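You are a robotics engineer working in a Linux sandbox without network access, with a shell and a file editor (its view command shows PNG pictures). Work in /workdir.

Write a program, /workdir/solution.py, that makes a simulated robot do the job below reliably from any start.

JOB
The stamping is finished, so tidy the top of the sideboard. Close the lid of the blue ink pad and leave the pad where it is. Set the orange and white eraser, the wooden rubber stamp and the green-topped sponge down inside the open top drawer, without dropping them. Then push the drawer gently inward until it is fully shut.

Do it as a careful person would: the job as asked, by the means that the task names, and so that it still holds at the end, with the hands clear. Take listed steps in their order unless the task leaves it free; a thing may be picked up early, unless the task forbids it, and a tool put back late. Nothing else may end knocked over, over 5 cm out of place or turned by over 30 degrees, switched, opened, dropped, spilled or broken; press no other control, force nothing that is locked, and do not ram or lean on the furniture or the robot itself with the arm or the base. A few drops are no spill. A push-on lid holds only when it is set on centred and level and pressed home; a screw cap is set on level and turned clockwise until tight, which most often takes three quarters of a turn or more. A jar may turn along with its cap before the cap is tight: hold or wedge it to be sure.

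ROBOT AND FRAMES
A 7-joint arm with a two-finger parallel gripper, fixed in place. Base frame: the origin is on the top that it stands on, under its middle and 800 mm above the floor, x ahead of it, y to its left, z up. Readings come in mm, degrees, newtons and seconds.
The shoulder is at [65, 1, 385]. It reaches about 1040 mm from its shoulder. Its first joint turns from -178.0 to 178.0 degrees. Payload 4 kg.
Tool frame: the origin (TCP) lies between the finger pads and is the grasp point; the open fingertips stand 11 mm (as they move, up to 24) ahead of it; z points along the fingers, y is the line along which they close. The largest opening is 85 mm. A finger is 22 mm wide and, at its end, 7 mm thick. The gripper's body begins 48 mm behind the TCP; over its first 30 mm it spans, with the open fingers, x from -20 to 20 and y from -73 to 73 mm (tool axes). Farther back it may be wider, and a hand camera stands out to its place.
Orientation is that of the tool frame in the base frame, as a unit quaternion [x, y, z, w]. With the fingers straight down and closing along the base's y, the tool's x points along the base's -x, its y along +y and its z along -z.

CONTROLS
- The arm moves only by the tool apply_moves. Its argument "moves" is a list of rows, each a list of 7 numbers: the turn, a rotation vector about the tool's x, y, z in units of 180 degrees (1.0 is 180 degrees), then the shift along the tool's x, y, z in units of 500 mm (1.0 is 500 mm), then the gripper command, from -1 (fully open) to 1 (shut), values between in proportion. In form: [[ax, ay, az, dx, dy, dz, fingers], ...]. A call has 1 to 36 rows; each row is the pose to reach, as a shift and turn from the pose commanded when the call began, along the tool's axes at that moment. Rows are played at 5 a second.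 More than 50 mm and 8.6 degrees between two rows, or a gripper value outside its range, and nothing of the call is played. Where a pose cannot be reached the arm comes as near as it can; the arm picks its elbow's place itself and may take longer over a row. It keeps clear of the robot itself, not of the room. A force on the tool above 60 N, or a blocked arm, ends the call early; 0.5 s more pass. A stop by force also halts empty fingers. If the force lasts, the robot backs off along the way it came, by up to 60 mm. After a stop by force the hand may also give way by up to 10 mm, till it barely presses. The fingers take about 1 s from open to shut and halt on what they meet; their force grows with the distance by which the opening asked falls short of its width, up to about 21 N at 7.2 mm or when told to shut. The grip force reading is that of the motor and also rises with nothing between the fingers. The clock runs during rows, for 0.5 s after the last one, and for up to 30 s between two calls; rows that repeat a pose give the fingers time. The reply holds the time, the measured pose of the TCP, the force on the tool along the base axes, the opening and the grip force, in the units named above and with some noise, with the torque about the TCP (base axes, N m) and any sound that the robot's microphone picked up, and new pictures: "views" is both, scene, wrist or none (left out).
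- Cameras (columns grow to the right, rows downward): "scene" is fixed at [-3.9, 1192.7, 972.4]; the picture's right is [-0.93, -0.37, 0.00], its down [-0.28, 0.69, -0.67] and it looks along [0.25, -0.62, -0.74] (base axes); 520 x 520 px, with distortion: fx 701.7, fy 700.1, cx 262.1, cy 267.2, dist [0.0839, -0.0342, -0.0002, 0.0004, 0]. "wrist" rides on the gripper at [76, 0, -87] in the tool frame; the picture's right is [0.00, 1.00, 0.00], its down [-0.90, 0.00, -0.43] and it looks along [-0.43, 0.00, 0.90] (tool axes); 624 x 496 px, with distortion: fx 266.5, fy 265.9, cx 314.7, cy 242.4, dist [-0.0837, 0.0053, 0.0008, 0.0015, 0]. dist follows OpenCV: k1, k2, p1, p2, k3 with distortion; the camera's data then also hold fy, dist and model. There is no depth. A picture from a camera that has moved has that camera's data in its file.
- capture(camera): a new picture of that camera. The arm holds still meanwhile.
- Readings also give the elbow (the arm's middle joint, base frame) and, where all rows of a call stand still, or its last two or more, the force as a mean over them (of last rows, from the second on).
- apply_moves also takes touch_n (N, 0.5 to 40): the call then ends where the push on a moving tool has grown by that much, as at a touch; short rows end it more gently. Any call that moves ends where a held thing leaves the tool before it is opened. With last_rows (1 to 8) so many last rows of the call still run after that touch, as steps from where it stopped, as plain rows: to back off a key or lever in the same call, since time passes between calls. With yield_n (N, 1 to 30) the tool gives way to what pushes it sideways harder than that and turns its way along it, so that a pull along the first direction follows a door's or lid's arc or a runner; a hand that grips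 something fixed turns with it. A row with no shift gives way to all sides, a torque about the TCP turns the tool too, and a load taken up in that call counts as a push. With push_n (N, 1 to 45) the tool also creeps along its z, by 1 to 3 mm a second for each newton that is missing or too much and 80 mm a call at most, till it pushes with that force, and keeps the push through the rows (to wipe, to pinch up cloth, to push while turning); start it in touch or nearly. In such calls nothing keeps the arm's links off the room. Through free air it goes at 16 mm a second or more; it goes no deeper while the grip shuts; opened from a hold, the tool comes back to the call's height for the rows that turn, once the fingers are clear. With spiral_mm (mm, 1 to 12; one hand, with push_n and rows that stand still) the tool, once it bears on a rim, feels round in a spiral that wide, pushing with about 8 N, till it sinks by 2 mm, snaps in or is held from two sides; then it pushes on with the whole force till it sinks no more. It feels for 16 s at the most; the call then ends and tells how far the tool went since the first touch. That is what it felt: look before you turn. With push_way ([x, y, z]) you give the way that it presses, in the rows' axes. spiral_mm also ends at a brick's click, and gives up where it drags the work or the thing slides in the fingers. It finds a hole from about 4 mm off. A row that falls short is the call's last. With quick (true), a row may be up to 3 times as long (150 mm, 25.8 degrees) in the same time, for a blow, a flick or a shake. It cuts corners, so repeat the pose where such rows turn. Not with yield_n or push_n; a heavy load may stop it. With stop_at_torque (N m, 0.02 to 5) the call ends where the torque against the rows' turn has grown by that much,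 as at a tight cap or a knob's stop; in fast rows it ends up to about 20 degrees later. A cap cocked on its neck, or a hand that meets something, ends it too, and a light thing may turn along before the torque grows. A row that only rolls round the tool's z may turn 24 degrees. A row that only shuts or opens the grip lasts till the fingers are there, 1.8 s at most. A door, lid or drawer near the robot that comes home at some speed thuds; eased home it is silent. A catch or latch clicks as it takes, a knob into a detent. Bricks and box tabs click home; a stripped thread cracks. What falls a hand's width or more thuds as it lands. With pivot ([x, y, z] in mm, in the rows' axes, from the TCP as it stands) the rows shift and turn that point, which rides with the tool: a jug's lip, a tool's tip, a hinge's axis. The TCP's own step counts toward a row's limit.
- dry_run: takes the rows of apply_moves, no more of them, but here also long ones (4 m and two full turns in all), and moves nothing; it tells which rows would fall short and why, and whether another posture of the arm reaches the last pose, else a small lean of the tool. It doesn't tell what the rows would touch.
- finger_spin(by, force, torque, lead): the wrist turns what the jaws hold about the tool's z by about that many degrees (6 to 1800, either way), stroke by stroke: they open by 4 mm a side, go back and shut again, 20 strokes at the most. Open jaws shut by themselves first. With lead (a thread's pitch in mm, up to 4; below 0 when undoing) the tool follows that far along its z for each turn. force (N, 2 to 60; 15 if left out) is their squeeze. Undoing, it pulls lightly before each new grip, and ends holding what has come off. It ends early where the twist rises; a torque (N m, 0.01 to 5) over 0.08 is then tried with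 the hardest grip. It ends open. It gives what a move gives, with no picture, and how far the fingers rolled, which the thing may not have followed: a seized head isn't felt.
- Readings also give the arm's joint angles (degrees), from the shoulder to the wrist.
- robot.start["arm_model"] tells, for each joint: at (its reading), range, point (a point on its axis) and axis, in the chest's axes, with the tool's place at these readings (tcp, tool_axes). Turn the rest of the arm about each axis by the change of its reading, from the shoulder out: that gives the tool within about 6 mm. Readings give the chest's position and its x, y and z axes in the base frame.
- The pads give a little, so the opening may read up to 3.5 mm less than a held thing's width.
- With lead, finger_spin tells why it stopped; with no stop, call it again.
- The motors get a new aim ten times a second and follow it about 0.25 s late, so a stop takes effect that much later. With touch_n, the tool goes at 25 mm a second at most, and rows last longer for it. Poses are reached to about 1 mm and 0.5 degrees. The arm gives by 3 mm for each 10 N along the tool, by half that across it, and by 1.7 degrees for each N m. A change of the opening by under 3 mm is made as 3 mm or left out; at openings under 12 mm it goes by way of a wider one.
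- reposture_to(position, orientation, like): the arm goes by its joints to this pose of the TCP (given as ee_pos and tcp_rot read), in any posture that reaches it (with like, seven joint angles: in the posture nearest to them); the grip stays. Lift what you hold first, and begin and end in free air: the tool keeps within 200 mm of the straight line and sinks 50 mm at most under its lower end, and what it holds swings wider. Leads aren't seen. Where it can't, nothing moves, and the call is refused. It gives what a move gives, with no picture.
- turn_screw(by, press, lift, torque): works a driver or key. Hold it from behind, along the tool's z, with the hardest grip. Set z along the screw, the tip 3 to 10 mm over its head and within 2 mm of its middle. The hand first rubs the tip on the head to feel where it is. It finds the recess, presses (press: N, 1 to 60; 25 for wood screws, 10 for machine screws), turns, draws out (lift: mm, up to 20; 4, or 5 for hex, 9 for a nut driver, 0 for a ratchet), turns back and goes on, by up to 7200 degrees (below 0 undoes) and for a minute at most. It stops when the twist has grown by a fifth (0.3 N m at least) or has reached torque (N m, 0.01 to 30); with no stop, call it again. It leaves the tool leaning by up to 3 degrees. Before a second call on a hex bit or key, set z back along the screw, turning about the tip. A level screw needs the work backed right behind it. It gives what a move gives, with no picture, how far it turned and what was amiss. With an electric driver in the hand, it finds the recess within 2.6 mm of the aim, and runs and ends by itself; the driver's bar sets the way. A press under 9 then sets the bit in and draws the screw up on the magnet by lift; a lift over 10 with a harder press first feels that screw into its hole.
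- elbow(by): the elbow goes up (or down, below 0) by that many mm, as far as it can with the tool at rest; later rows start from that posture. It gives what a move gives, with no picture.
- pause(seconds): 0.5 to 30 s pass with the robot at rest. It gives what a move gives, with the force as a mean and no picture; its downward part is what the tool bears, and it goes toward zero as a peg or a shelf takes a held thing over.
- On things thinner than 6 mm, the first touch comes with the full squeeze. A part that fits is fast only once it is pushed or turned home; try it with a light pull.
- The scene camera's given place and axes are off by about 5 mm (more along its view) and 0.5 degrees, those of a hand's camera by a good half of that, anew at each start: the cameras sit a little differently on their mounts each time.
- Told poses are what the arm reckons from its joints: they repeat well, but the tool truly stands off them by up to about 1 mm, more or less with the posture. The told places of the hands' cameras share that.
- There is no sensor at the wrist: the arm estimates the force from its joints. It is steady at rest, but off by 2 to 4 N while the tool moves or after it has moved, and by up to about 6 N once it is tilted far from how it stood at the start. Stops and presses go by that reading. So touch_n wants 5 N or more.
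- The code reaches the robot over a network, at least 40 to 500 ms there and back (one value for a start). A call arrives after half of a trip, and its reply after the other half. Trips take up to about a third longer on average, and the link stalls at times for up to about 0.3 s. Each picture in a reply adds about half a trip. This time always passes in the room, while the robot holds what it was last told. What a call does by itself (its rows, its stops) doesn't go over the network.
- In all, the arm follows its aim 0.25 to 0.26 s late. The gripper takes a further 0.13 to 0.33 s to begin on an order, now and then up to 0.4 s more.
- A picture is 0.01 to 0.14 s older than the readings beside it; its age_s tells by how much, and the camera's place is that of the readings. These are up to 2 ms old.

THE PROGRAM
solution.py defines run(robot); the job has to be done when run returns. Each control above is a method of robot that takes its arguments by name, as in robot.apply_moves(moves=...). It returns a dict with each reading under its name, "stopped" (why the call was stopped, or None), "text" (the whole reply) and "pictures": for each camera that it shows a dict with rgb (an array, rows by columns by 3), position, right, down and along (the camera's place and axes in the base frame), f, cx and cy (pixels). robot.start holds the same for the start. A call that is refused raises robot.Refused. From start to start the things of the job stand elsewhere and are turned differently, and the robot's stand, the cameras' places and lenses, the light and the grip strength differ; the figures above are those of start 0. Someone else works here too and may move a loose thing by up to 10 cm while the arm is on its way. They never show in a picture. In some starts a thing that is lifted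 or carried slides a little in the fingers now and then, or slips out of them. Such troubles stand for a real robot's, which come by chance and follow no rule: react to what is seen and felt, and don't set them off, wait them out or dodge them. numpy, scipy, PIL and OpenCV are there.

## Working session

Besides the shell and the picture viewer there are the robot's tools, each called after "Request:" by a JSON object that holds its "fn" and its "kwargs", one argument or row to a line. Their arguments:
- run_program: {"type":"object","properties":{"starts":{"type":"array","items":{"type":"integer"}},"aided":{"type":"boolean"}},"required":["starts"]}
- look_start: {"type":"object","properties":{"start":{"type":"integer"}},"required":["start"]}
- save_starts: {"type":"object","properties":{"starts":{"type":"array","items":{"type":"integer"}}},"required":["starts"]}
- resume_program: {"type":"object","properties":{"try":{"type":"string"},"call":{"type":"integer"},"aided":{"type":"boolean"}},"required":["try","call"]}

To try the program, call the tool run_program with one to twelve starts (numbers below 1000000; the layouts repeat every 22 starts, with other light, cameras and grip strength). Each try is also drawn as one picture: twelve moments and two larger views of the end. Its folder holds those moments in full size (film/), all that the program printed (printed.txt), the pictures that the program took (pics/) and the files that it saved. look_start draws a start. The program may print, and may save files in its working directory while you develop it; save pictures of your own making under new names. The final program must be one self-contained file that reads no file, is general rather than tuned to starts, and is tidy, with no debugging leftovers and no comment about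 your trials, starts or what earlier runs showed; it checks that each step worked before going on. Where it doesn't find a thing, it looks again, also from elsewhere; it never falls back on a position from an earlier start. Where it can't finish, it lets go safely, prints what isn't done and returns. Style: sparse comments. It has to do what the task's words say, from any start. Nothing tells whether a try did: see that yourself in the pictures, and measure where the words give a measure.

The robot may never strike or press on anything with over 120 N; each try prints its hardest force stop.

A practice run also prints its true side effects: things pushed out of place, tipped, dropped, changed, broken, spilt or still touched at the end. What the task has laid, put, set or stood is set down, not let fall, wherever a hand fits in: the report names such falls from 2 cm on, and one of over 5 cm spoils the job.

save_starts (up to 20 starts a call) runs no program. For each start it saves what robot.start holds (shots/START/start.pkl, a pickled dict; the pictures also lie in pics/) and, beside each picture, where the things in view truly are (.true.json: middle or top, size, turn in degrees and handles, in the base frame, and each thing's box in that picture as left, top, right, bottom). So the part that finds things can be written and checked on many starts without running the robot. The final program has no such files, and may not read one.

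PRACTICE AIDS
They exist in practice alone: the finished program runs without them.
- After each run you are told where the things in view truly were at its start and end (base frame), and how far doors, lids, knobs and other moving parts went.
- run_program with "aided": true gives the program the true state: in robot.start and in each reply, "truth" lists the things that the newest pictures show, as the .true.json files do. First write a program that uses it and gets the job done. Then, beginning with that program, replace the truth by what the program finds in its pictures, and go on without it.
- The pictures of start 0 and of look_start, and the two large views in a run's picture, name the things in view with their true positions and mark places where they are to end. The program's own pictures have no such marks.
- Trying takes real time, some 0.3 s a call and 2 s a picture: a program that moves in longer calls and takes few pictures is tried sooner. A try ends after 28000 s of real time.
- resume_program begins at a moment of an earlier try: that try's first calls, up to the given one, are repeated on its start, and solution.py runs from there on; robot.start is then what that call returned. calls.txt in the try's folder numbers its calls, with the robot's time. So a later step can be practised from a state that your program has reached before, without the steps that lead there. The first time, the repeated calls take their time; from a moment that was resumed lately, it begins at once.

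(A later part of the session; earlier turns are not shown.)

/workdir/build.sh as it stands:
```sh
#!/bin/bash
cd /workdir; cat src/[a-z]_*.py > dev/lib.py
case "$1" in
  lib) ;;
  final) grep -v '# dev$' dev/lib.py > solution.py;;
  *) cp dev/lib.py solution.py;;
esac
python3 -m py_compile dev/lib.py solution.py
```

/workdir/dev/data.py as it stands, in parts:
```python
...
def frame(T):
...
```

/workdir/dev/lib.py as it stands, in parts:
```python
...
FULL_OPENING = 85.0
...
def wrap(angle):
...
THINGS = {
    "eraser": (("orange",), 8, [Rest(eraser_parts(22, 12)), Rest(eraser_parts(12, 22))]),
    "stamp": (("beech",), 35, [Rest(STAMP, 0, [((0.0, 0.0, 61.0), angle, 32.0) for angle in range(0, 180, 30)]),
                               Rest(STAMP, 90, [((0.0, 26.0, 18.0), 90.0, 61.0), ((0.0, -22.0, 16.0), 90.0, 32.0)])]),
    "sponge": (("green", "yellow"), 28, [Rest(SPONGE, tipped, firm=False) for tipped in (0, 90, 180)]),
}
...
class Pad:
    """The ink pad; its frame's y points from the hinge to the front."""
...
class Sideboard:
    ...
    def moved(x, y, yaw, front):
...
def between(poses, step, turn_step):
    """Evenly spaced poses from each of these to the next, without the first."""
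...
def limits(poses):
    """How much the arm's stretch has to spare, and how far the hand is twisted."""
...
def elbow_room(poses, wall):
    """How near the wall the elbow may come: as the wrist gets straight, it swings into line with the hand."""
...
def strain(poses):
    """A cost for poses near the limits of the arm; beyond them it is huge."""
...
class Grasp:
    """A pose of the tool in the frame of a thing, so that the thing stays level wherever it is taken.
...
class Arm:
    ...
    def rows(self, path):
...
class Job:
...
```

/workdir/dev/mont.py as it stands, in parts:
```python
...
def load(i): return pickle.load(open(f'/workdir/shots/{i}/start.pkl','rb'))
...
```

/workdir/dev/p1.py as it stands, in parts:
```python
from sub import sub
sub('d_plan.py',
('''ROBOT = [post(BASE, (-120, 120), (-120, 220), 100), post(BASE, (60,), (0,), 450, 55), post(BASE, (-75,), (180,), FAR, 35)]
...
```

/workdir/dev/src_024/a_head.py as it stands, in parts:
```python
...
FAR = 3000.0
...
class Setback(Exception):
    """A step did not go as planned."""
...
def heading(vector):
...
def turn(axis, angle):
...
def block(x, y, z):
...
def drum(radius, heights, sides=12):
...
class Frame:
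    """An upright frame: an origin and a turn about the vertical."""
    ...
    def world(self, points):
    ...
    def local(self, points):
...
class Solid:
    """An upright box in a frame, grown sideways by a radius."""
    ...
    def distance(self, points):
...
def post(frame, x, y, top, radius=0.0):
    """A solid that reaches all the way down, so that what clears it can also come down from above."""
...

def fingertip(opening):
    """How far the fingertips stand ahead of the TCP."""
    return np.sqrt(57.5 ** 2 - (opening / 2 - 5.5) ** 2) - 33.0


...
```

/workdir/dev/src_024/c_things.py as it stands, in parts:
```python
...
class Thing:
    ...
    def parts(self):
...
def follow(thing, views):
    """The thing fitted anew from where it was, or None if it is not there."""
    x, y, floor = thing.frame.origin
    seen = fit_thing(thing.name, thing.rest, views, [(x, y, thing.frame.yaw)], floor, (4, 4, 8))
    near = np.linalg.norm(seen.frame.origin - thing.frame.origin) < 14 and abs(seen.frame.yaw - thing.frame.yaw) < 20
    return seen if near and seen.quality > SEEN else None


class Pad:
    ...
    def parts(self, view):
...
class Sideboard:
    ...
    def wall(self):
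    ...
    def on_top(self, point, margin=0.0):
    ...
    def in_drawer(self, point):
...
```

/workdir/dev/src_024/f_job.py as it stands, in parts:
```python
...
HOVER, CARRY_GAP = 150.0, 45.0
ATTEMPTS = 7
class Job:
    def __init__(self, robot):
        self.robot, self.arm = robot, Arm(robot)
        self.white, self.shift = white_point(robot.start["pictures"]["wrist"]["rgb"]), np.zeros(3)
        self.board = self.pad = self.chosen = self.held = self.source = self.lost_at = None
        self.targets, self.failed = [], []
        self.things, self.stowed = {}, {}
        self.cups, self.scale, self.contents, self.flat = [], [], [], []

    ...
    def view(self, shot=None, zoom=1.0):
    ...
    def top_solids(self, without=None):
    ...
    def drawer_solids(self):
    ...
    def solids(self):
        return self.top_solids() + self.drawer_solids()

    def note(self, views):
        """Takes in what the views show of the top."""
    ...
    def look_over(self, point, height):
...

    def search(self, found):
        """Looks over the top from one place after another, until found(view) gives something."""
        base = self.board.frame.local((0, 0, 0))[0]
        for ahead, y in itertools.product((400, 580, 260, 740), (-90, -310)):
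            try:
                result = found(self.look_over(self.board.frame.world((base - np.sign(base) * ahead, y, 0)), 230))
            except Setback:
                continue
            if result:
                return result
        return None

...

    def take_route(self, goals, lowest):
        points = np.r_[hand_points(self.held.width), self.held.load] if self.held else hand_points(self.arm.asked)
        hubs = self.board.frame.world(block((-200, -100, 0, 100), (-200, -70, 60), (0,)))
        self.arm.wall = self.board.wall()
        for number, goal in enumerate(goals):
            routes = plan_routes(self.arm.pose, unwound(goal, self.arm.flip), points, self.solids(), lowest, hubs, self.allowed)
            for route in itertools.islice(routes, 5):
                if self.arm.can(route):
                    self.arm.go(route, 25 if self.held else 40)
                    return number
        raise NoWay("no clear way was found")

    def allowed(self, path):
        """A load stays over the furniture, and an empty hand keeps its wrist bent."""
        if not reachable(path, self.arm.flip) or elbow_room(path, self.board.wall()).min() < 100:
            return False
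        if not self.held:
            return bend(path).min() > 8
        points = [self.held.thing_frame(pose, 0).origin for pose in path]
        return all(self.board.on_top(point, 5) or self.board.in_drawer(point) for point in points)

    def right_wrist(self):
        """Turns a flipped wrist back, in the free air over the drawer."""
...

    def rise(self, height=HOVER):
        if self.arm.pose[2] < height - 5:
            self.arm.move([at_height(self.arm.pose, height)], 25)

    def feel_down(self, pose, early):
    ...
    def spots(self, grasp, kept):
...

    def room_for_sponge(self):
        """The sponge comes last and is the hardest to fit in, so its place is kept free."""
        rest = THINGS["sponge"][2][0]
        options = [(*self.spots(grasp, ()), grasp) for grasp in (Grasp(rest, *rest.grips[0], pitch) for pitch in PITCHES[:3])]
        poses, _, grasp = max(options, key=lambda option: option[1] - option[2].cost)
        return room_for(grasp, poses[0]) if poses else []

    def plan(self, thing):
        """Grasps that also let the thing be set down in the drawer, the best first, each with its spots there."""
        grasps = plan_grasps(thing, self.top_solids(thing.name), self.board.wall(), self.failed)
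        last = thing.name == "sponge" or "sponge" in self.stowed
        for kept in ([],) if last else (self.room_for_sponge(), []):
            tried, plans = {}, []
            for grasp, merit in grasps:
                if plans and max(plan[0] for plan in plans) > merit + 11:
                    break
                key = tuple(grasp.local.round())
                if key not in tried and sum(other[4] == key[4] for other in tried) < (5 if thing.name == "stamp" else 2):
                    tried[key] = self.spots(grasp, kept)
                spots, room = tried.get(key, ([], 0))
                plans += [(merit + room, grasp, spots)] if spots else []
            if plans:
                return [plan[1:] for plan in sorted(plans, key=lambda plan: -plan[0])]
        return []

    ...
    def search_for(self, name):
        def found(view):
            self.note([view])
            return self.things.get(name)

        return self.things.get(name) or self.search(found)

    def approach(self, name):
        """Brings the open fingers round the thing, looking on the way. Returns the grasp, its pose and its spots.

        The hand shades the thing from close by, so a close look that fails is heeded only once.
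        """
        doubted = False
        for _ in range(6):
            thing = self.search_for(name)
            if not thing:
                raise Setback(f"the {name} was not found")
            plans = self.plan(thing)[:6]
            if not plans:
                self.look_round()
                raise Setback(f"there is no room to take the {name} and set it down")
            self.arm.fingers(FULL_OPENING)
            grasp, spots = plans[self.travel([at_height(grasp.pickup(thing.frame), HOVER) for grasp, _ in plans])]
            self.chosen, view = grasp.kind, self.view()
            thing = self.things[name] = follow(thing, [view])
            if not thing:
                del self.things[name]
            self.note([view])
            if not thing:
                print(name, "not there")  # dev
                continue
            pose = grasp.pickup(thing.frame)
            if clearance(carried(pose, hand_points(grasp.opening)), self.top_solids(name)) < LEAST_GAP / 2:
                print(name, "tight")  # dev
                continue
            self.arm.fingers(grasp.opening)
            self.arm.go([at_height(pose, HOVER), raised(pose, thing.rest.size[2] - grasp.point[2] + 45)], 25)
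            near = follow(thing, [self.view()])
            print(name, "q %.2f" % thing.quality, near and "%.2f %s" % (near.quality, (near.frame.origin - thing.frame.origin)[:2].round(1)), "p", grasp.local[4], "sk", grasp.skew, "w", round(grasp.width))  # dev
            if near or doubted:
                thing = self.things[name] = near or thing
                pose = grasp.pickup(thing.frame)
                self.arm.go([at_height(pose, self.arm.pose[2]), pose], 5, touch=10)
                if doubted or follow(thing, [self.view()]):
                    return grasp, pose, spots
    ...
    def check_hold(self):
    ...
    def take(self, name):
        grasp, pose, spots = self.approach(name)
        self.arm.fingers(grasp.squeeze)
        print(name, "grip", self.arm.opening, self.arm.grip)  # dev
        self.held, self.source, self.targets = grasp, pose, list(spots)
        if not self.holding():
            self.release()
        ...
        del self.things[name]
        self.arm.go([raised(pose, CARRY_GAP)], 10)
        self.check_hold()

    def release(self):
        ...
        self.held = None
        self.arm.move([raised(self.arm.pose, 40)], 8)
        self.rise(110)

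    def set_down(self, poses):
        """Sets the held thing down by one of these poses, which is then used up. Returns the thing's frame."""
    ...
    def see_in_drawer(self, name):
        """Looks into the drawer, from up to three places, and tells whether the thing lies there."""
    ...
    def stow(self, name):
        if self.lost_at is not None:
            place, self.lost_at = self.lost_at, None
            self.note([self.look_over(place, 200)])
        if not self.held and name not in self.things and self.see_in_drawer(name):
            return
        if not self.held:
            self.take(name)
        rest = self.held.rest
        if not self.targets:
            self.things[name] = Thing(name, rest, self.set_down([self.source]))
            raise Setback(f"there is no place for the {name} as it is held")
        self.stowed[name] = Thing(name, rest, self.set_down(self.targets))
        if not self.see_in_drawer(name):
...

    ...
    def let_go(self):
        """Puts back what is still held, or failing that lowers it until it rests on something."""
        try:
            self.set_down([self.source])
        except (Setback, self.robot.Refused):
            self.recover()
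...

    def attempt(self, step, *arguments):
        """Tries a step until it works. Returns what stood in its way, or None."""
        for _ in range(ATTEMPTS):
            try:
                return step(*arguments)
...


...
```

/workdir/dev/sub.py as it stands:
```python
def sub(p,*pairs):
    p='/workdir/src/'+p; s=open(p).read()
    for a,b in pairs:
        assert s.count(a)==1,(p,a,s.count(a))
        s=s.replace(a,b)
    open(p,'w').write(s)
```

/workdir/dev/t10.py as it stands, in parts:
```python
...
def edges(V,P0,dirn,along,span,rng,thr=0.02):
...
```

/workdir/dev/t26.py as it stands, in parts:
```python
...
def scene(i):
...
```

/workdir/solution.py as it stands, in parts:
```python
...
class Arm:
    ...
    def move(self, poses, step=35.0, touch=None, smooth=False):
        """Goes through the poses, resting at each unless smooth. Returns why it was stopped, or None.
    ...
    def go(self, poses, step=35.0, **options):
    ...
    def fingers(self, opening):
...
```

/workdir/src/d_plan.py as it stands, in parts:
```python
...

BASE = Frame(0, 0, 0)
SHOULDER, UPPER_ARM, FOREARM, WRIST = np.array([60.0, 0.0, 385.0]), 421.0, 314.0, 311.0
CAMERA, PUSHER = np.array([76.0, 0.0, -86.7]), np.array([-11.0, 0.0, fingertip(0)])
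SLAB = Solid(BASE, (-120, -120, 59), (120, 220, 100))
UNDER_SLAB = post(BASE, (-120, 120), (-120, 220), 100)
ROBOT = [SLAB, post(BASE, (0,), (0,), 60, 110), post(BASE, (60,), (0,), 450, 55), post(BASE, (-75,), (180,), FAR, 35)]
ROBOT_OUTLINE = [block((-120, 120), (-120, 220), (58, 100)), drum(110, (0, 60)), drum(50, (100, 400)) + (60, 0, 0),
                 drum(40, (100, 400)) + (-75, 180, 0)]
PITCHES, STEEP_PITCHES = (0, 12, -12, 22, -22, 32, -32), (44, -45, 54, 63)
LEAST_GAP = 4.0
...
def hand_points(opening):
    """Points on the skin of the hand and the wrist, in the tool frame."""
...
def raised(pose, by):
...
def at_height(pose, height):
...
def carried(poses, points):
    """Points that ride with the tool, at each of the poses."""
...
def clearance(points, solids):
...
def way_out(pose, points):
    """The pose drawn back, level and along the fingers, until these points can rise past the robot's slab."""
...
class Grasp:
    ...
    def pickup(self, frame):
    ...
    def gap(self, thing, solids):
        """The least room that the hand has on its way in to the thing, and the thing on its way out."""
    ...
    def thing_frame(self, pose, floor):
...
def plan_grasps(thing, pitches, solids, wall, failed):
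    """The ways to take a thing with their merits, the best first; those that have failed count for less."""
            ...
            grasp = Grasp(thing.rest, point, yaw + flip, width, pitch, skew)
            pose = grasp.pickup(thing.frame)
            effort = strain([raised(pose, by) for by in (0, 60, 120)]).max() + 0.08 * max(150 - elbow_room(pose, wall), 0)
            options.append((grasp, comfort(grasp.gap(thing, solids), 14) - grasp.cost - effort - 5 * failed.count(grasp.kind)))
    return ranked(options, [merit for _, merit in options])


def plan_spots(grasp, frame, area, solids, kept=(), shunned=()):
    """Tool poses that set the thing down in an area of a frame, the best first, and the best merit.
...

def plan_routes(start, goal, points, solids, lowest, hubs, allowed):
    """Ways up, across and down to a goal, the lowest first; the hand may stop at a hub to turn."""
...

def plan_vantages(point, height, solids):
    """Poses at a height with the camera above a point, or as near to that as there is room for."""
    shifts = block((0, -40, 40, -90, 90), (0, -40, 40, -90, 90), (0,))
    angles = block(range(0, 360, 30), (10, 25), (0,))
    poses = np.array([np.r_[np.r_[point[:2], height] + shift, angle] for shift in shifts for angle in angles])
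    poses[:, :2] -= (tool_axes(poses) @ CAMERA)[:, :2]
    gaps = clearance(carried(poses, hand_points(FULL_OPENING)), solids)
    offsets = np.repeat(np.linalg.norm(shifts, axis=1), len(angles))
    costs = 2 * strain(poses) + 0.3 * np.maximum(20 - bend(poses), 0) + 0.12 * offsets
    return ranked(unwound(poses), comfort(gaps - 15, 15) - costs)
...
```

```bash
cd /workdir/dev; cat > p2.py <<'E'
from sub import sub
sub('d_plan.py',
('''SLAB = Solid(BASE, (-120, -120, 59), (120, 220, 100))
UNDER_SLAB = post(BASE, (-120, 120), (-120, 220), 100)
ROBOT = [SLAB, post(BASE, (0,), (0,), 60, 110), post(BASE, (60,), (0,), 450, 55), post(BASE, (-75,), (180,), FAR, 35)]
ROBOT_OUTLINE = [block((-120, 120), (-120, 220), (58, 100)), drum(110, (0, 60)), drum(50, (100, 400)) + (60, 0, 0),
                 drum(40, (100, 400)) + (-75, 180, 0)]
''',''),
('''BASE = Frame(0, 0, 0)
''',''),
('''def plan_vantages(point, height, solids):
    """Poses at a height with the camera above a point, or as near to that as there is room for."""
    shifts = block((0, -40, 40, -90, 90), (0, -40, 40, -90, 90), (0,))
    angles = block(range(0, 360, 30), (10, 25), (0,))
''','''def plan_vantages(point, height, solids):
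    """Poses from which the camera sees a point: from a height above it, or from the side under the robot's slab."""
    shifts = block((0, -40, 40, -90, 90), (0, -40, 40, -90, 90), (0,))
    angles = block(range(0, 360, 30), (10, 25), (0,))
    if overhung(point):
        outward = heading(point - (SLAB.low + SLAB.high) / 2)
        point, height = point + 210 * turn("z", outward)[:, 0], 130
        angles = block((outward, outward - 25, outward + 25), (-32,), (0,))
'''),
)
sub('a_head.py',
('''def fingertip(opening):''','''# The robot's stand is a slab on a round foot, with room for low things under its edges.
BASE = Frame(0, 0, 0)
SLAB, UNDER_SLAB = Solid(BASE, (-120, -120, 59), (120, 220, 100)), post(BASE, (-120, 120), (-120, 220), 100)
ROBOT = [SLAB, post(BASE, (0,), (0,), 60, 110), post(BASE, (60,), (0,), 450, 55), post(BASE, (-75,), (180,), FAR, 35)]
ROBOT_OUTLINE = [block(*zip(SLAB.low, SLAB.high)), drum(110, (0, 60)), drum(50, (100, 400)) + (60, 0, 0),
                 drum(40, (100, 400)) + (-75, 180, 0)]


def overhung(point):
    return UNDER_SLAB.distance(np.r_[point[:2], 0]) < 10


def fingertip(opening):'''))
sub('c_things.py',
('''    """The thing fitted anew from where it was, or None if it is not there."""
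''','''    """The thing fitted anew from where it was, or None if it is not there. Behind the slab it is taken on trust."""
    corners = np.concatenate([points for _, points in thing.parts()])
    rays = np.array([np.linspace(view.position, corners, 60) for view in views])
    if (SLAB.distance(rays).min(axis=1) < 0).mean() > 0.4:
        return thing
'''))
sub('f_job.py',
('''self.held = self.source = self.lost_at''','''self.held = self.lost_at'''),
('''        return self.top_solids() + self.drawer_solids()
''','''        return [UNDER_SLAB, *self.top_solids(), *self.drawer_solids()]
'''),
('''    def search(self, found):
        """Looks over the top from one place after another, until found(view) gives something."""
        base = self.board.frame.local((0, 0, 0))[0]
        for ahead, y in itertools.product((400, 580, 260, 740), (-90, -310)):
            try:
                result = found(self.look_over(self.board.frame.world((base - np.sign(base) * ahead, y, 0)), 230))
            except Setback:
''','''    def search(self, found, near=None):
        """Looks over the top from one place after another, until found(view) gives something."""
        base = self.board.frame.local((0, 0, 0))[0]
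        places = list(self.board.frame.world(block(base - np.sign(base) * np.array((400, 580, 260, 740)), (-90, -310), (0,))))
        places += filter(self.board.on_top, np.array([(100, 160, 0), (30, 190, 0), (110, -60, 0)], float))
        if near is not None:
            places = sorted([near, *places], key=lambda place: np.linalg.norm((place - near)[:2]))
        for place in places:
            try:
                result = found(self.look_over(place, 230))
            except Setback:
'''),
('''    def take_route(self, goals, lowest):
        points = np.r_[hand_points(self.held.width), self.held.load] if self.held else hand_points(self.arm.asked)
''','''    def moving_points(self):
        return np.r_[hand_points(self.held.width), self.held.load] if self.held else hand_points(self.arm.asked)

    def take_route(self, goals, lowest):
        points, solids = self.moving_points(), self.solids()
'''),
('''points, self.solids(), lowest, hubs''','''points, solids, lowest, hubs'''),
('''        points = [self.held.thing_frame(pose, 0).origin for pose in path]
        return all(self.board.on_top(point, 5) or self.board.in_drawer(point) for point in points)
''','''        points = [self.held.thing_frame(pose, 0).origin for pose in path]
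        return all(self.board.on_top(point, 5) or self.board.in_drawer(point) or overhung(point - (0, 80, 0))
                   for point in points)
'''),
('''    def rise(self, height=HOVER):
        if self.arm.pose[2] < height - 5:
            self.arm.move([at_height(self.arm.pose, height)], 25)
''','''    def rise(self, height=HOVER, step=25):
        if self.arm.pose[2] < height - 5:
            clear = way_out(self.arm.pose, self.moving_points())
            self.arm.move([raised(clear, 3), at_height(clear, height)], step)
'''),
('''    def room_for_sponge(self):''','''    def spots_on_top(self, grasp):
        solids = [UNDER_SLAB, *self.top_solids()]
        wide = [Solid(solid.frame, solid.low, solid.high, solid.radius + 25) for solid in solids]
        return plan_spots(grasp, self.board.frame, ((-220, 220), (-280, -60), 0), solids, wide)[0]

    def room_for_sponge(self):'''),
('''        grasps = plan_grasps(thing, self.top_solids(thing.name), self.board.wall(), self.failed)
''','''        grasps = self.grasps(thing, PITCHES)
'''),
('''    def plan(self, thing):
''','''    def grasps(self, thing, pitches):
        return plan_grasps(thing, pitches, self.top_solids(thing.name), self.board.wall(), self.failed)

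    def plan(self, thing):
        """Grasps with their spots in the drawer, and others that can only bring the thing into the open."""
        direct = self.plan_direct(thing)[:6]
        indirect = [(grasp, []) for grasp, _ in self.grasps(thing, PITCHES + STEEP_PITCHES)[:10]]
        return indirect + direct if len(self.failed) in (3, 4) else direct + indirect

    def plan_direct(self, thing):
'''),
('''        return self.things.get(name) or self.search(found)
''','''        if name in self.things and overhung(self.things[name].frame.origin):
            self.forget(name)
        return self.things.get(name) or self.search(found, self.lost_at)

    def forget(self, name):
        self.lost_at = self.things.pop(name).frame.origin
'''),
('''        """Brings the open fingers round the thing, looking on the way. Returns the grasp, its pose and its spots.
''','''        """Brings the open fingers round the thing, looking on the way. Returns the grasp and its spots.
'''),
('''            plans = self.plan(thing)[:6]
''','''            plans = self.plan(thing)
'''),
('''                raise Setback(f"there is no room to take the {name} and set it down")''','''                raise Setback(f"there is no room to take the {name}")'''),
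('''at_height(grasp.pickup(thing.frame), HOVER) for grasp, _ in plans''','''at_height(grasp.entry(thing.frame), HOVER) for grasp, _ in plans'''),
('''            thing = self.things[name] = follow(thing, [view])
            if not thing:
                del self.things[name]
            self.note([view])
            if not thing:
                print(name, "not there")  # dev
                continue
            pose = grasp.pickup(thing.frame)
            if clearance(carried(pose, hand_points(grasp.opening)), self.top_solids(name)) < LEAST_GAP / 2:
                print(name, "tight")  # dev
                continue
            self.arm.fingers(grasp.opening)
            self.arm.go([at_height(pose, HOVER), raised(pose, thing.rest.size[2] - grasp.point[2] + 45)], 25)
''','''            thing = follow(thing, [view])
            if thing:
                self.things[name] = thing
            else:
                print(name, "not there")  # dev
                self.forget(name)
            self.note([view])
            if not thing or grasp.gap(thing, self.top_solids(name)) < LEAST_GAP / 2:
                if thing: print(name, "tight")  # dev
                continue
            entry = grasp.entry(thing.frame)
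            self.arm.fingers(grasp.opening)
            self.arm.go([at_height(entry, HOVER), raised(entry, thing.rest.size[2] - grasp.point[2] + 45)], 25)
'''),
('''"w", round(grasp.width))  # dev''','''"w", round(grasp.width), "" if spots else (thing.frame.origin.round(), round(thing.frame.yaw), entry.round()))  # dev'''),
('''                pose = grasp.pickup(thing.frame)
                self.arm.go([at_height(pose, self.arm.pose[2]), pose], 5, touch=10)
                if doubted or follow(thing, [self.view()]):
                    return grasp, pose, spots
''','''                entry = grasp.entry(thing.frame)
                self.arm.go([at_height(entry, self.arm.pose[2]), entry, grasp.pickup(thing.frame)], 5, touch=10)
                if doubted or follow(thing, [self.view()]):
                    return grasp, spots
'''),
('''        grasp, pose, spots = self.approach(name)
''','''        grasp, spots = self.approach(name)
'''),
('''        self.held, self.source, self.targets = grasp, pose, list(spots)
''','''        self.held, self.targets = grasp, list(spots)
'''),
('''        self.arm.go([raised(pose, CARRY_GAP)], 10)
        self.check_hold()
''','''        self.rise(grasp.local[2] + CARRY_GAP, 10)
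        self.check_hold()
'''),
('''        self.arm.move([raised(self.arm.pose, 40)], 8)
''','''        self.rise(self.arm.pose[2] + 40, 8)
'''),
('''        if self.lost_at is not None:
            place, self.lost_at = self.lost_at, None
            self.note([self.look_over(place, 200)])
        if not self.held and name not in self.things and self.see_in_drawer(name):
            return
        if not self.held:
            self.take(name)
        rest = self.held.rest
        if not self.targets:
            self.things[name] = Thing(name, rest, self.set_down([self.source]))
            raise Setback(f"there is no place for the {name} as it is held")
''','''        if not self.held and name not in self.things and self.lost_at is not None:
            self.note([self.look_over(self.lost_at, 200)])
        if not self.held and name not in self.things and self.see_in_drawer(name):
            return
        if not self.held:
            self.take(name)
        rest = self.held.rest
        if not self.targets:
            self.things[name] = Thing(name, rest, self.set_down(self.spots_on_top(self.held)))
            raise Setback(f"the {name} does not go into the drawer as it was held")
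'''),
('''        """Puts back what is still held, or failing that lowers it until it rests on something."""
        try:
            self.set_down([self.source])
''','''        """Sets what is still held down on the top, or failing that lowers it until it rests on something."""
        try:
            self.set_down(self.spots_on_top(self.held))
'''),
('''        for _ in range(ATTEMPTS):
''','''        self.failed, self.lost_at = [], None
        for _ in range(ATTEMPTS):
'''),
)
E
python3 p2.py; cd ..; ./build.sh; grep -n "def stow" -A24 solution.py; sed -n '/^def run/,$p' solution.py
```

```text
1404:    def stow(self, name):
1405-        if not self.held and name not in self.things and self.lost_at is not None:
1406-            self.note([self.look_over(self.lost_at, 200)])
1407-        if not self.held and name not in self.things and self.see_in_drawer(name):
1408-            return
1409-        if not self.held:
1410-            self.take(name)
1411-        rest = self.held.rest
1412-        if not self.targets:
1413-            self.things[name] = Thing(name, rest, self.set_down(self.spots_on_top(self.held)))
1414-            raise Setback(f"the {name} does not go into the drawer as it was held")
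1415-        self.stowed[name] = Thing(name, rest, self.set_down(self.targets))
1416-        if not self.see_in_drawer(name):
1417-            felt = self.stowed.pop(name)
1418-            if self.search_for(name):
1419-                raise Setback(f"the {name} is still on the top")
1420-            self.stowed[name] = felt
1421-
1422-    # ---- the drawer
1423-
1424-    def pushed_to(self, pose=None):
1425-        return self.board.frame.local(carried(self.arm.pose if pose is None else pose, np.array([PUSHER]))[0])[1]
1426-
1427-    def push_home(self, path):
1428-        """Pushes slowly to the end stop, and harder only while the catch has not been heard."""
def run(robot):
    job = Job(robot)
    trouble = job.attempt(job.survey)
    if trouble:
        print(f"Nothing is done: {trouble}.")
        return
    print("survey", job.board.frame.origin[:2].round(), round(job.board.frame.yaw, 1), round(job.board.face), len(job.things), len(job.cups), job.shift.round(1))  # dev
    troubles = {"closing the lid": job.attempt(job.close_lid)}
    for name in THINGS:
        troubles[f"putting the {name} away"] = job.attempt(job.stow, name)
    troubles["shutting the drawer"] = "things are left on the top" if job.things else job.attempt(job.shut_drawer)
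    print("elbow", round(float(job.arm.closest)))  # dev
    for step, trouble in troubles.items():
        if trouble:
            print(f"Not done: {step} ({trouble}).")
```

```bash
cd /workdir/dev; cat > p3.py <<'E'
from sub import sub
sub('f_job.py',
('''self.board.in_drawer(point) or overhung(point - (0, 80, 0))
''','''self.board.in_drawer(point) or UNDER_SLAB.distance(point) < 90
'''),
('''        """A load stays over the furniture, and an empty hand keeps its wrist bent."""''','''        """A load stays over the furniture, except where it comes out from under the slab; an empty hand keeps its wrist bent."""'''),
('''    for name in THINGS:
        troubles[f"putting the {name} away"] = job.attempt(job.stow, name)
''','''    # What is left on the top gets a second turn, with the other things out of its way.
    for names in (THINGS, job.things):
        for name in list(names):
            troubles[f"putting the {name} away"] = job.attempt(job.stow, name)
'''))
E
python3 p3.py; cd ..; ./build.sh
```

```text
(no output)
```

Request:
{"fn": "run_program", "kwargs": {
  "starts": [118,124]
}}

```text
start 118: the program ran to its end; ended at 430 s after 210 calls; force stops 0; side effects: none; picture: runs/025_start118/film.png
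truly, at the start (base frame, mm): ink pad lid middle [573.0, 318.0, 40.0], turned to 110.2 degrees (shut 0.0, open 180.0); eraser middle [151.0, 189.0, 6.0], turned -168.0 degrees; top sideboard drawer inside top [285.0, 493.0, -224.0], turned -135.0 degrees; rubber stamp middle [511.0, 480.0, 39.0], turned 16.0 degrees; sponge middle [338.0, 240.0, 16.0]; top sideboard drawer middle [244.0, 534.0, -170.0], slid to 220.0 (shut 0.0, open 308.0)
truly, at the end (base frame, mm): ink pad lid middle [535.0, 357.0, 13.0], turned to -0.0 degrees (shut 0.0, open 180.0); top sideboard drawer middle [400.0, 378.0, -170.0], slid to -0.0 (shut 0.0, open 308.0); letter scale tare button middle [516.0, 623.0, 19.0], slid to -0.0 (shut 0.0, open 2.0); ink pad middle [535.0, 357.0, 6.0], turned 135.0 degrees; letter scale middle [615.0, 601.0, 9.0], turned -135.0 degrees; tumbler middle [549.0, 215.0, 46.0], turned -135.0 degrees
truly, parts that move: ink pad lid turns from 0 (shut) to 180 (open) degrees: 110.2 at the start, -0 to 110.2 on the way, -0 at the end; top sideboard drawer slides from 0 (shut) to 308 (open) mm: 220 at the start, -0 to 220 on the way, -0 at the end; letter scale tare button slides from 0 (shut) to 2 (open) mm: -0 at the start, -0 to -0 on the way, -0 at the end; left sideboard door turns from 0 (shut) to 108 (open) degrees: 0 at the start, 0 to 0 on the way, 0 at the end
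survey [298. 478.] 45.0 210 3 2 [-0.6 -0.5 -0.6]
pad 109 0.8; pad 110 0.85; lid True -0.6 thud
pad -14 0.8; eraser q 0.94 None p 22.0 sk 0 w 22 
eraser doubted
eraser not there
eraser q 0.92 0.93 [ 0.5 -0.2] p -12.0 sk 0 w 22 
eraser grip 21.8 31.0
down [  0. 132.] -90 -0.1 21.8 31.1
eraser in drawer [ -1. 135.] 0.86
stamp q 0.94 0.94 [0.2 0. ] p 0.0 sk 0 w 32 
stamp grip 31.2 30.6
down [-54. 124.] -90 -0.4 31.2 31.3
stamp in drawer [-56. 126.] 0.69
sponge q 0.95 0.95 [ 1.  -0.8] p 0.0 sk 0 w 60 
sponge grip 44.9 8.2
down [75. 81.] 48 4.4 44.5 7.3
sponge in drawer [73. 82.] 0.77
drawer True -10.9 click [-1.8  0.3 -1.3]
elbow 107

start 124: the program ran to its end; ended at 267 s after 137 calls; force stops 0; side effects: none; picture: runs/025_start124/film.png
truly, at the start (base frame, mm): ink pad lid middle [407.0, 274.0, 40.0], turned to 110.2 degrees (shut 0.0, open 180.0); eraser middle [13.0, 245.0, 6.0], turned 37.0 degrees; top sideboard drawer inside top [214.0, 493.0, -224.0], turned -135.0 degrees; rubber stamp middle [282.0, 388.0, 39.0], turned -147.0 degrees; sponge middle [233.0, 228.0, 16.0]; top sideboard drawer middle [173.0, 534.0, -170.0], slid to 220.0 (shut 0.0, open 308.0); tumbler middle [383.0, 170.0, 46.0], turned -135.0 degrees; mug middle [277.0, 79.0, 48.0], turned -165.0 degrees; ink pad middle [368.0, 312.0, 6.0], turned 135.0 degrees
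truly, at the end (base frame, mm): ink pad lid middle [369.0, 312.0, 13.0], turned to -0.0 degrees (shut 0.0, open 180.0); top sideboard drawer middle [329.0, 378.0, -170.0], slid to -0.0 (shut 0.0, open 308.0); letter scale tare button middle [445.0, 623.0, 19.0], slid to -0.0 (shut 0.0, open 2.0); ink pad middle [369.0, 312.0, 6.0], turned 135.0 degrees; letter scale middle [545.0, 601.0, 9.0], turned -135.0 degrees; tumbler middle [383.0, 170.0, 46.0], turned -135.0 degrees
truly, parts that move: ink pad lid turns from 0 (shut) to 180 (open) degrees: 110.2 at the start, -0 to 110.2 on the way, -0 at the end; top sideboard drawer slides from 0 (shut) to 308 (open) mm: 220 at the start, -0 to 220 on the way, -0 at the end; letter scale tare button slides from 0 (shut) to 2 (open) mm: -0 at the start, -0 to -0 on the way, -0 at the end; middle sideboard drawer slides from 0 (shut) to 308 (open) mm: 0 at the start, 0 to 0 on the way, 0 at the end; right sideboard door turns from 0 (shut) to 108 (open) degrees: 0 at the start, 0 to 0 on the way, 0 at the end; left sideboard door turns from 0 (shut) to 108 (open) degrees: 0 at the start, 0 to 0 on the way, 0 at the end
survey [229. 476.] 44.8 210 3 2 [-0.2 -0.8 -3.2]
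pad 110 0.88; pad 110 0.87; lid True -0.4 thud
pad -1 0.94; eraser q 0.88 0.57 [0.8 1.8] p -32.0 sk 20 w 22 
eraser grip 22.1 40.4
down [-27. 127.] -33 -0.6 22.1 41.2
eraser in drawer [-54. 141.] 0.88
stamp q 0.84 0.82 [-0.5  0.5] p -12.0 sk 0 w 32 
stamp grip 30.8 40.5
down [-114.   50.] 60 -0.3 30.8 40.6
stamp in drawer [-117.   50.] 0.57
sponge q 0.96 0.96 [-1.  0.] p 0.0 sk 0 w 60 
sponge grip 45.1 8.1
down [66. 76.] 54 4.3 44.9 7.3
sponge in drawer [63. 75.] 0.75
drawer True -7.9 click [ 1.   1.7 -0.2]
elbow 63
```

```bash
cd /workdir; cat dev/exp2.py | head -40; cat > dev/exp4.py <<'E'

class Wrapped:
    def __init__(self, robot):
        self._r = robot
        self.start = dict(robot.pause(seconds=0.5))
        self.start["pictures"] = {c: robot.capture(camera=c)["pictures"][c] for c in ("scene", "wrist")}
    def __getattr__(self, k): return getattr(self._r, k)

def run(robot):
    robot = Wrapped(robot)
    job = Job(robot)
    job.arm.fingers(FULL_OPENING) if job.arm.pose[2] > 100 else None
    job.arm.move([at_height(job.arm.pose, 250)])
    print(job.attempt(job.survey), list(job.things))
    x, y = ((535, 357) if job.board.frame.origin[0] > 260 else (368, 312))
    job.pad = Pad(x, y, 45, 0)
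    print(job.attempt(job.stow, "eraser"))
    print("elbow", round(float(job.arm.closest)))
E
cat dev/lib.py dev/exp4.py > solution.py; sed -n 64,67p runs/024_start118/calls.txt;  sed -n 124,127p runs/024_start124/calls.txt
```

```text
def run(robot):
    arm = Arm(robot)
    arm.wall = Sideboard(298, 479, 44.9, 220).wall()
    pose = arm.pose.copy()
    print(arm.move([at_height(pose, 78)], 15))
    print(arm.move([at_height(pose, 35)], 5, touch=10))
    print(arm.move([at_height(pose, 80)], 10))
    print(arm.move([at_height(pose, 150)], 15))
    print(open("trace.txt").read())
64 110.6 s dry_run
65 112.7 s apply_moves
66 112.9 s capture
67 115.3 s apply_moves
124 171.6 s apply_moves
125 172.5 s elbow
126 172.6 s capture
127 173.9 s apply_moves
```

Request:
{"fn": "resume_program", "kwargs": {
  "try": "024_start118",
  "call": 66
}}

```text
start 118: the program ran to its end; ended at 317 s after 131 calls; force stops 0; side effects: none; picture: runs/026_start118/film.png
truly, at the start (base frame, mm): ink pad lid middle [573.0, 318.0, 40.0], turned to 110.2 degrees (shut 0.0, open 180.0); eraser middle [151.0, 189.0, 6.0], turned -168.0 degrees; top sideboard drawer inside top [285.0, 493.0, -224.0], turned -135.0 degrees; rubber stamp middle [511.0, 480.0, 39.0], turned 16.0 degrees; sponge middle [338.0, 240.0, 16.0]; top sideboard drawer middle [244.0, 534.0, -170.0], slid to 220.0 (shut 0.0, open 308.0)
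truly, at the end (base frame, mm): ink pad lid middle [535.0, 357.0, 13.0], turned to -0.0 degrees (shut 0.0, open 180.0); eraser middle [93.0, 150.0, 6.0], turned -166.0 degrees; top sideboard drawer inside top [285.0, 493.0, -224.0], turned -135.0 degrees; rubber stamp middle [511.0, 480.0, 39.0], turned 16.0 degrees; sponge middle [338.0, 240.0, 16.0]; top sideboard drawer middle [244.0, 534.0, -170.0], slid to 220.0 (shut 0.0, open 308.0); mug middle [443.0, 123.0, 48.0], turned -165.0 degrees; tumbler middle [549.0, 215.0, 46.0], turned -135.0 degrees; ink pad middle [535.0, 357.0, 6.0], turned 135.0 degrees
truly, parts that move: ink pad lid turns from 0 (shut) to 180 (open) degrees: 110.2 at the start, -0 to 110.2 on the way, -0 at the end; top sideboard drawer slides from 0 (shut) to 308 (open) mm: 220 at the start, 220 to 220 on the way, 220 at the end; letter scale tare button slides from 0 (shut) to 2 (open) mm: -0 at the start, -0 to -0 on the way, -0 at the end
None ['eraser', 'stamp', 'sponge']
SETBACK stow eraser there is no room to take the eraser [292. 231. 300.  45.   0.   0.] 85.0
SETBACK stow eraser there is no room to take the eraser [292. 232. 300.  45.   0.  -0.] 85.0
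SETBACK stow eraser there is no room to take the eraser [291. 232. 300.  45.   0.   0.] 85.0
SETBACK stow eraser there is no room to take the eraser [291. 232. 300.  45.   0.  -0.] 85.0
SETBACK stow eraser there is no room to take the eraser [292. 232. 300.  45.   0.  -0.] 85.0
SETBACK stow eraser there is no room to take the eraser [291. 232. 300.  45.   0.   0.] 85.0
SETBACK stow eraser there is no room to take the eraser [291. 231. 300.  45.  -0.   0.] 85.0
there is no room to take the eraser
elbow 211
```

Request:
{"fn": "resume_program", "kwargs": {
  "try": "024_start124",
  "call": 126
}}

```text
start 124: the program ran to its end; ended at 530 s after 273 calls; force stops 0; side effects: none; picture: runs/027_start124/film.png
truly, at the start (base frame, mm): ink pad lid middle [407.0, 274.0, 40.0], turned to 110.2 degrees (shut 0.0, open 180.0); eraser middle [13.0, 245.0, 6.0], turned 37.0 degrees; top sideboard drawer inside top [214.0, 493.0, -224.0], turned -135.0 degrees; rubber stamp middle [282.0, 388.0, 39.0], turned -147.0 degrees; sponge middle [233.0, 228.0, 16.0]; top sideboard drawer middle [173.0, 534.0, -170.0], slid to 220.0 (shut 0.0, open 308.0); tumbler middle [383.0, 170.0, 46.0], turned -135.0 degrees; mug middle [277.0, 79.0, 48.0], turned -165.0 degrees; ink pad middle [368.0, 312.0, 6.0], turned 135.0 degrees
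truly, at the end (base frame, mm): ink pad lid middle [368.0, 312.0, 13.0], turned to -0.0 degrees (shut 0.0, open 180.0); eraser middle [54.0, 189.0, 6.0], turned 36.0 degrees; top sideboard drawer inside top [214.0, 493.0, -224.0], turned -135.0 degrees; rubber stamp middle [282.0, 388.0, 39.0], turned -147.0 degrees; sponge middle [233.0, 228.0, 16.0]; top sideboard drawer middle [173.0, 534.0, -170.0], slid to 220.0 (shut 0.0, open 308.0); tumbler middle [383.0, 170.0, 46.0], turned -135.0 degrees; ink pad middle [368.0, 312.0, 6.0], turned 135.0 degrees; mug middle [277.0, 79.0, 48.0], turned -165.0 degrees
truly, parts that move: ink pad lid turns from 0 (shut) to 180 (open) degrees: 110.2 at the start, -0 to 110.2 on the way, -0 at the end; top sideboard drawer slides from 0 (shut) to 308 (open) mm: 220 at the start, 220 to 220 on the way, 220 at the end; letter scale tare button slides from 0 (shut) to 2 (open) mm: -0 at the start, -0 to -0 on the way, -0 at the end; middle sideboard drawer slides from 0 (shut) to 308 (open) mm: 0 at the start, 0 to 0 on the way, 0 at the end; right sideboard door turns from 0 (shut) to 108 (open) degrees: 0 at the start, 0 to 0 on the way, 0 at the end; desk lamp switch slides from 0 (shut) to 2 (open) mm: -0 at the start, -0 to -0 on the way, -0 at the end
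None ['stamp', 'sponge']
SETBACK stow eraser there is no room to take the eraser [258. 266. 300.  44.  -0.  -0.] 85.2
SETBACK stow eraser there is no room to take the eraser [258. 266. 300.  45.   0.   0.] 85.2
SETBACK stow eraser there is no room to take the eraser [258. 266. 300.  45.  -0.   0.] 85.2
SETBACK stow eraser there is no room to take the eraser [258. 266. 301.  45.  -0.  -0.] 85.2
SETBACK stow eraser there is no room to take the eraser [258. 266. 300.  45.  -0.   0.] 85.2
SETBACK stow eraser there is no room to take the eraser [258. 266. 299.  45.  -0.   0.] 85.2
SETBACK stow eraser there is no room to take the eraser [258. 266. 301.  44.  -0.  -0.] 85.2
there is no room to take the eraser
elbow 130
```

```bash
cd /workdir/dev; cat > t30.py <<'E'
from t26 import *
for i,x,y,yaw in ((8,93,150,-166),(14,54,189,36)):
    J=scene(i); n='eraser'
    th=J.things[n]=Thing(n,THINGS[n][2][0],Frame(x,y,yaw)); so=J.top_solids(n); rows=[]
    for (point, gy, width), flip, pitch in itertools.product(th.rest.grips, (0, 180), (-45,44,54,63)):
        for skew in (0,20,-20,35,-35) if width<25 else (0,20,-20):
            g=Grasp(th.rest,point,gy+flip,width,pitch,skew); p=g.pickup(th.frame); e=g.entry(th.frame)
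            way=between([e,p],15,5); hand=np.r_[hand_points(g.opening),hand_points(g.width)]
            slab=clearance(carried(way,hand),[SLAB]).min(); oth=[round(float(clearance(carried(way,hand),[s]).min())) for s in so[1:]]
            rows.append((slab,f"w{width:.0f} o{point[0]:.0f} p{pitch} k{skew} yaw{p[3]:.0f} slab{slab:.0f} oth{min(oth)}#{np.argmin(oth)} own{clearance(carried(way,hand_points(g.opening)),th.solids()).min():.0f} gap{g.gap(th,so):.0f} in{np.linalg.norm(e-p):.0f} tw{limits(p)[1]:.0f} sp{limits(p)[0]:.0f} st{strain([raised(p,b) for b in (0,60,120)]).max():.0f}"))
    print(i); [print('  ',r[1]) for r in sorted(rows,key=lambda r:-r[0])[:14]]
E
python3 t30.py
```

```text
8
   w22 o-18 p63 k-20 yaw174 slab15 oth-37#3 own12 gap-47 in80 tw108 sp174 st1
   w22 o-18 p63 k0 yaw194 slab11 oth-1#13 own11 gap-1 in80 tw127 sp208 st1
   w22 o-9 p63 k-20 yaw174 slab10 oth-32#3 own8 gap-43 in80 tw105 sp166 st1
   w22 o-18 p54 k-20 yaw174 slab9 oth-15#3 own11 gap-25 in80 tw107 sp131 st1
   w22 o-9 p63 k0 yaw194 slab7 oth-1#13 own11 gap-1 in80 tw124 sp201 st1
   w22 o-18 p63 k-35 yaw159 slab7 oth-83#3 own11 gap-96 in80 tw93 sp144 st1
   w22 o0 p63 k-20 yaw174 slab6 oth-27#3 own6 gap-38 in80 tw102 sp159 st1
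   w22 o-18 p54 k0 yaw194 slab4 oth16#13 own11 gap3 in80 tw126 sp166 st1
   w22 o0 p63 k0 yaw194 slab3 oth-1#13 own11 gap-1 in80 tw122 sp194 st1
   w22 o-9 p54 k-20 yaw174 slab3 oth-10#3 own8 gap-20 in80 tw105 sp124 st1
   w22 o-18 p-45 k-20 yaw-6 slab3 oth11#3 own11 gap0 in80 tw-74 sp88 st1
   w22 o9 p63 k-20 yaw174 slab2 oth-23#3 own3 gap-33 in80 tw99 sp151 st1
   w22 o-18 p44 k-20 yaw174 slab2 oth14#3 own11 gap2 in80 tw106 sp83 st1
   w22 o-9 p63 k-35 yaw159 slab2 oth-79#3 own8 gap-91 in80 tw90 sp136 st1
14
   w22 o18 p63 k35 yaw251 slab6 oth35#12 own11 gap6 in90 tw165 sp187 st102
   w22 o9 p63 k35 yaw251 slab4 oth38#13 own8 gap4 in90 tw163 sp193 st102
   w22 o18 p63 k20 yaw236 slab3 oth13#13 own12 gap3 in100 tw151 sp199 st2
   w22 o9 p63 k20 yaw236 slab3 oth16#13 own8 gap3 in100 tw149 sp206 st1
   w22 o18 p54 k35 yaw251 slab2 oth35#13 own11 gap2 in90 tw165 sp229 st102
   w22 o18 p63 k0 yaw216 slab2 oth-11#13 own11 gap-11 in120 tw132 sp225 st1
   w22 o0 p63 k20 yaw236 slab1 oth18#13 own7 gap1 in100 tw147 sp212 st1
   w22 o18 p63 k-20 yaw196 slab1 oth-21#13 own12 gap-21 in120 tw113 sp208 st1
   w22 o0 p63 k35 yaw251 slab0 oth42#13 own2 gap0 in90 tw161 sp199 st102
   w22 o-9 p63 k20 yaw236 slab0 oth22#13 own2 gap0 in100 tw145 sp219 st1
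   w22 o18 p63 k-35 yaw181 slab0 oth-25#7 own11 gap-34 in120 tw98 sp174 st1
   w62 o0 p63 k-20 yaw-74 slab-0 oth19#2 own11 gap-0 in70 tw-167 sp199 st102
   w22 o9 p54 k20 yaw236 slab-2 oth21#13 own8 gap-2 in100 tw149 sp224 st1
   w22 o18 p54 k20 yaw236 slab-2 oth18#13 own11 gap-2 in100 tw151 sp231 st2
```

```bash
cd /workdir/dev; cat > t31.py <<'E'
from t27 import *
import lib
rng=np.random.default_rng(1); cases=[]
for i in range(22):
    J=scene(i); n='eraser'; th=J.things[n]
    if np.linalg.norm(th.frame.origin)>420: continue
    k=0
    for _ in range(30):
        m=moved(J,n,rng)
        if UNDER_SLAB.distance(m.frame.origin)<45: cases.append((i,*m.frame.origin[:2],m.frame.yaw)); k+=1
    print(i,th.frame.origin.round(),k)
cases+=[(8,93,150,-166),(14,54,189,36)]
pickle.dump(cases,open('under.pkl','wb')); print(len(cases))
E
python3 t31.py; cat > t32.py <<'E'
from t26 import *
cases=pickle.load(open('under.pkl','rb')); out=[]
part=int(sys.argv[1]); S={}
for c,(i,x,y,yaw) in enumerate(cases):
    if c%2!=part: continue
    J=S.setdefault(i,None) or scene(i); S[i]=J; n='eraser'
    th=J.things[n]=Thing(n,THINGS[n][2][0],Frame(x,y,yaw)); so=J.top_solids(n); rows=[]
    grips=[((o,0,6),0,22) for o in (0,-9,9,-18,18,-25,25)]+[((0,0,6),90,62)]
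    for (point, gy, width), flip, pitch in itertools.product(grips, (0, 180), (22,-22,32,-32,-45,44,54,59,63)):
        for skew in (0,10,-10,20,-20,30,-30,40,-40):
            g=Grasp(th.rest,point,gy+flip,width,pitch,skew); p=g.pickup(th.frame)
            if clearance(carried(p,hand_points(g.opening)),so)<2: continue
            rows.append((width,point[0],pitch,skew,g.gap(th,so),abs(wrap(limits(p)[1])),limits(np.array([raised(p,b) for b in (0,60,120)]))[0].min(),elbow_room(p,J.board.wall())))
    out.append((i,x,y,yaw,np.array(rows).reshape(-1,8)))
pickle.dump(out,open(f'under{part}.pkl','wb'))
E
export OMP_NUM_THREADS=1; time (python3 t32.py 0 & python3 t32.py 1; wait); cat > t33.py <<'E'
import pickle,numpy as np
R=pickle.load(open('under0.pkl','rb'))+pickle.load(open('under1.pkl','rb'))
def ok(r,offs=18,skews=(0,20),wskews=(0,),tw=155,gap=4,pit=(22,-22,32,-32,-45,44,54,63)):
    w,o,p,k,g,t,s,e=r.T
    return ((abs(o)<=offs)&np.where(w<25,np.isin(abs(k),skews),np.isin(abs(k),wskews))&(t<=tw)&(g>=gap)&(s>0)&np.isin(p,pit)&(e>100)).any()
A=(0,10,20,30,40)
for name,kw in dict(base={},off=dict(offs=25),tw=dict(tw=180),sk=dict(skews=A),wsk=dict(wskews=A),offsk=dict(offs=25,skews=(0,20,40)),offsktw=dict(offs=25,skews=(0,20,40),tw=180),offsktww=dict(offs=25,skews=(0,20,40),wskews=(0,20,40),tw=180),offsktww30=dict(offs=25,skews=(0,20,30),wskews=(0,20,30),tw=180),all=dict(offs=25,skews=A,wskews=A,tw=180,pit=(22,-22,32,-32,-45,44,54,59,63)),all2=dict(offs=25,skews=A,wskews=A,tw=180,gap=2,pit=(22,-22,32,-32,-45,44,54,59,63))).items():
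    bad=[(i,round(x),round(y)) for i,x,y,yaw,r in R if not ok(r,**kw)]
    print(name,len(bad),'of',len(R),bad if len(bad)<16 else '')
E
python3 t33.py
```

```text
0 [208. 262.   0.] 2
2 [196.  22.   0.] 9
3 [252. -29.   0.] 0
4 [334.  19.   0.] 0
5 [190. 353.   0.] 0
7 [247. 301.   0.] 0
8 [151. 189.   0.] 12
9 [146. 247.   0.] 11
10 [299. 145.   0.] 0
11 [259. 235.   0.] 0
12 [273.  -7.   0.] 0
13 [ 313. -156.    0.] 0
14 [ 13. 245.   0.] 26
15 [ 217. -184.    0.] 2
16 [179.  30.   0.] 11
17 [ 285. -153.    0.] 0
18 [188. -26.   0.] 8
19 [238. -74.   0.] 4
20 [260. 221.   0.] 0
21 [236. -54.   0.] 3
90
base 27 of 90 
off 26 of 90 
tw 23 of 90 
sk 20 of 90 
wsk 18 of 90 
offsk 19 of 90 
offsktw 11 of 90 [(8, 74, 167), (16, 135, -3), (18, 106, -75), (8, 93, 150), (8, 73, 167), (14, 23, 180), (14, -5, 158), (14, 53, 163), (14, 36, 163), (14, 14, 185), (18, 107, -63)]
offsktww 11 of 90 [(8, 74, 167), (16, 135, -3), (18, 106, -75), (8, 93, 150), (8, 73, 167), (14, 23, 180), (14, -5, 158), (14, 53, 163), (14, 36, 163), (14, 14, 185), (18, 107, -63)]
offsktww30 16 of 90 
all 9 of 90 [(8, 74, 167), (18, 106, -75), (8, 73, 167), (14, 23, 180), (14, -5, 158), (14, 53, 163), (14, 36, 163), (14, 14, 185), (18, 107, -63)]
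all2 5 of 90 [(18, 106, -75), (14, 23, 180), (14, -5, 158), (14, 36, 163), (18, 107, -63)]
real	1m2.039s
user	2m0.015s
sys	0m0.104s
```

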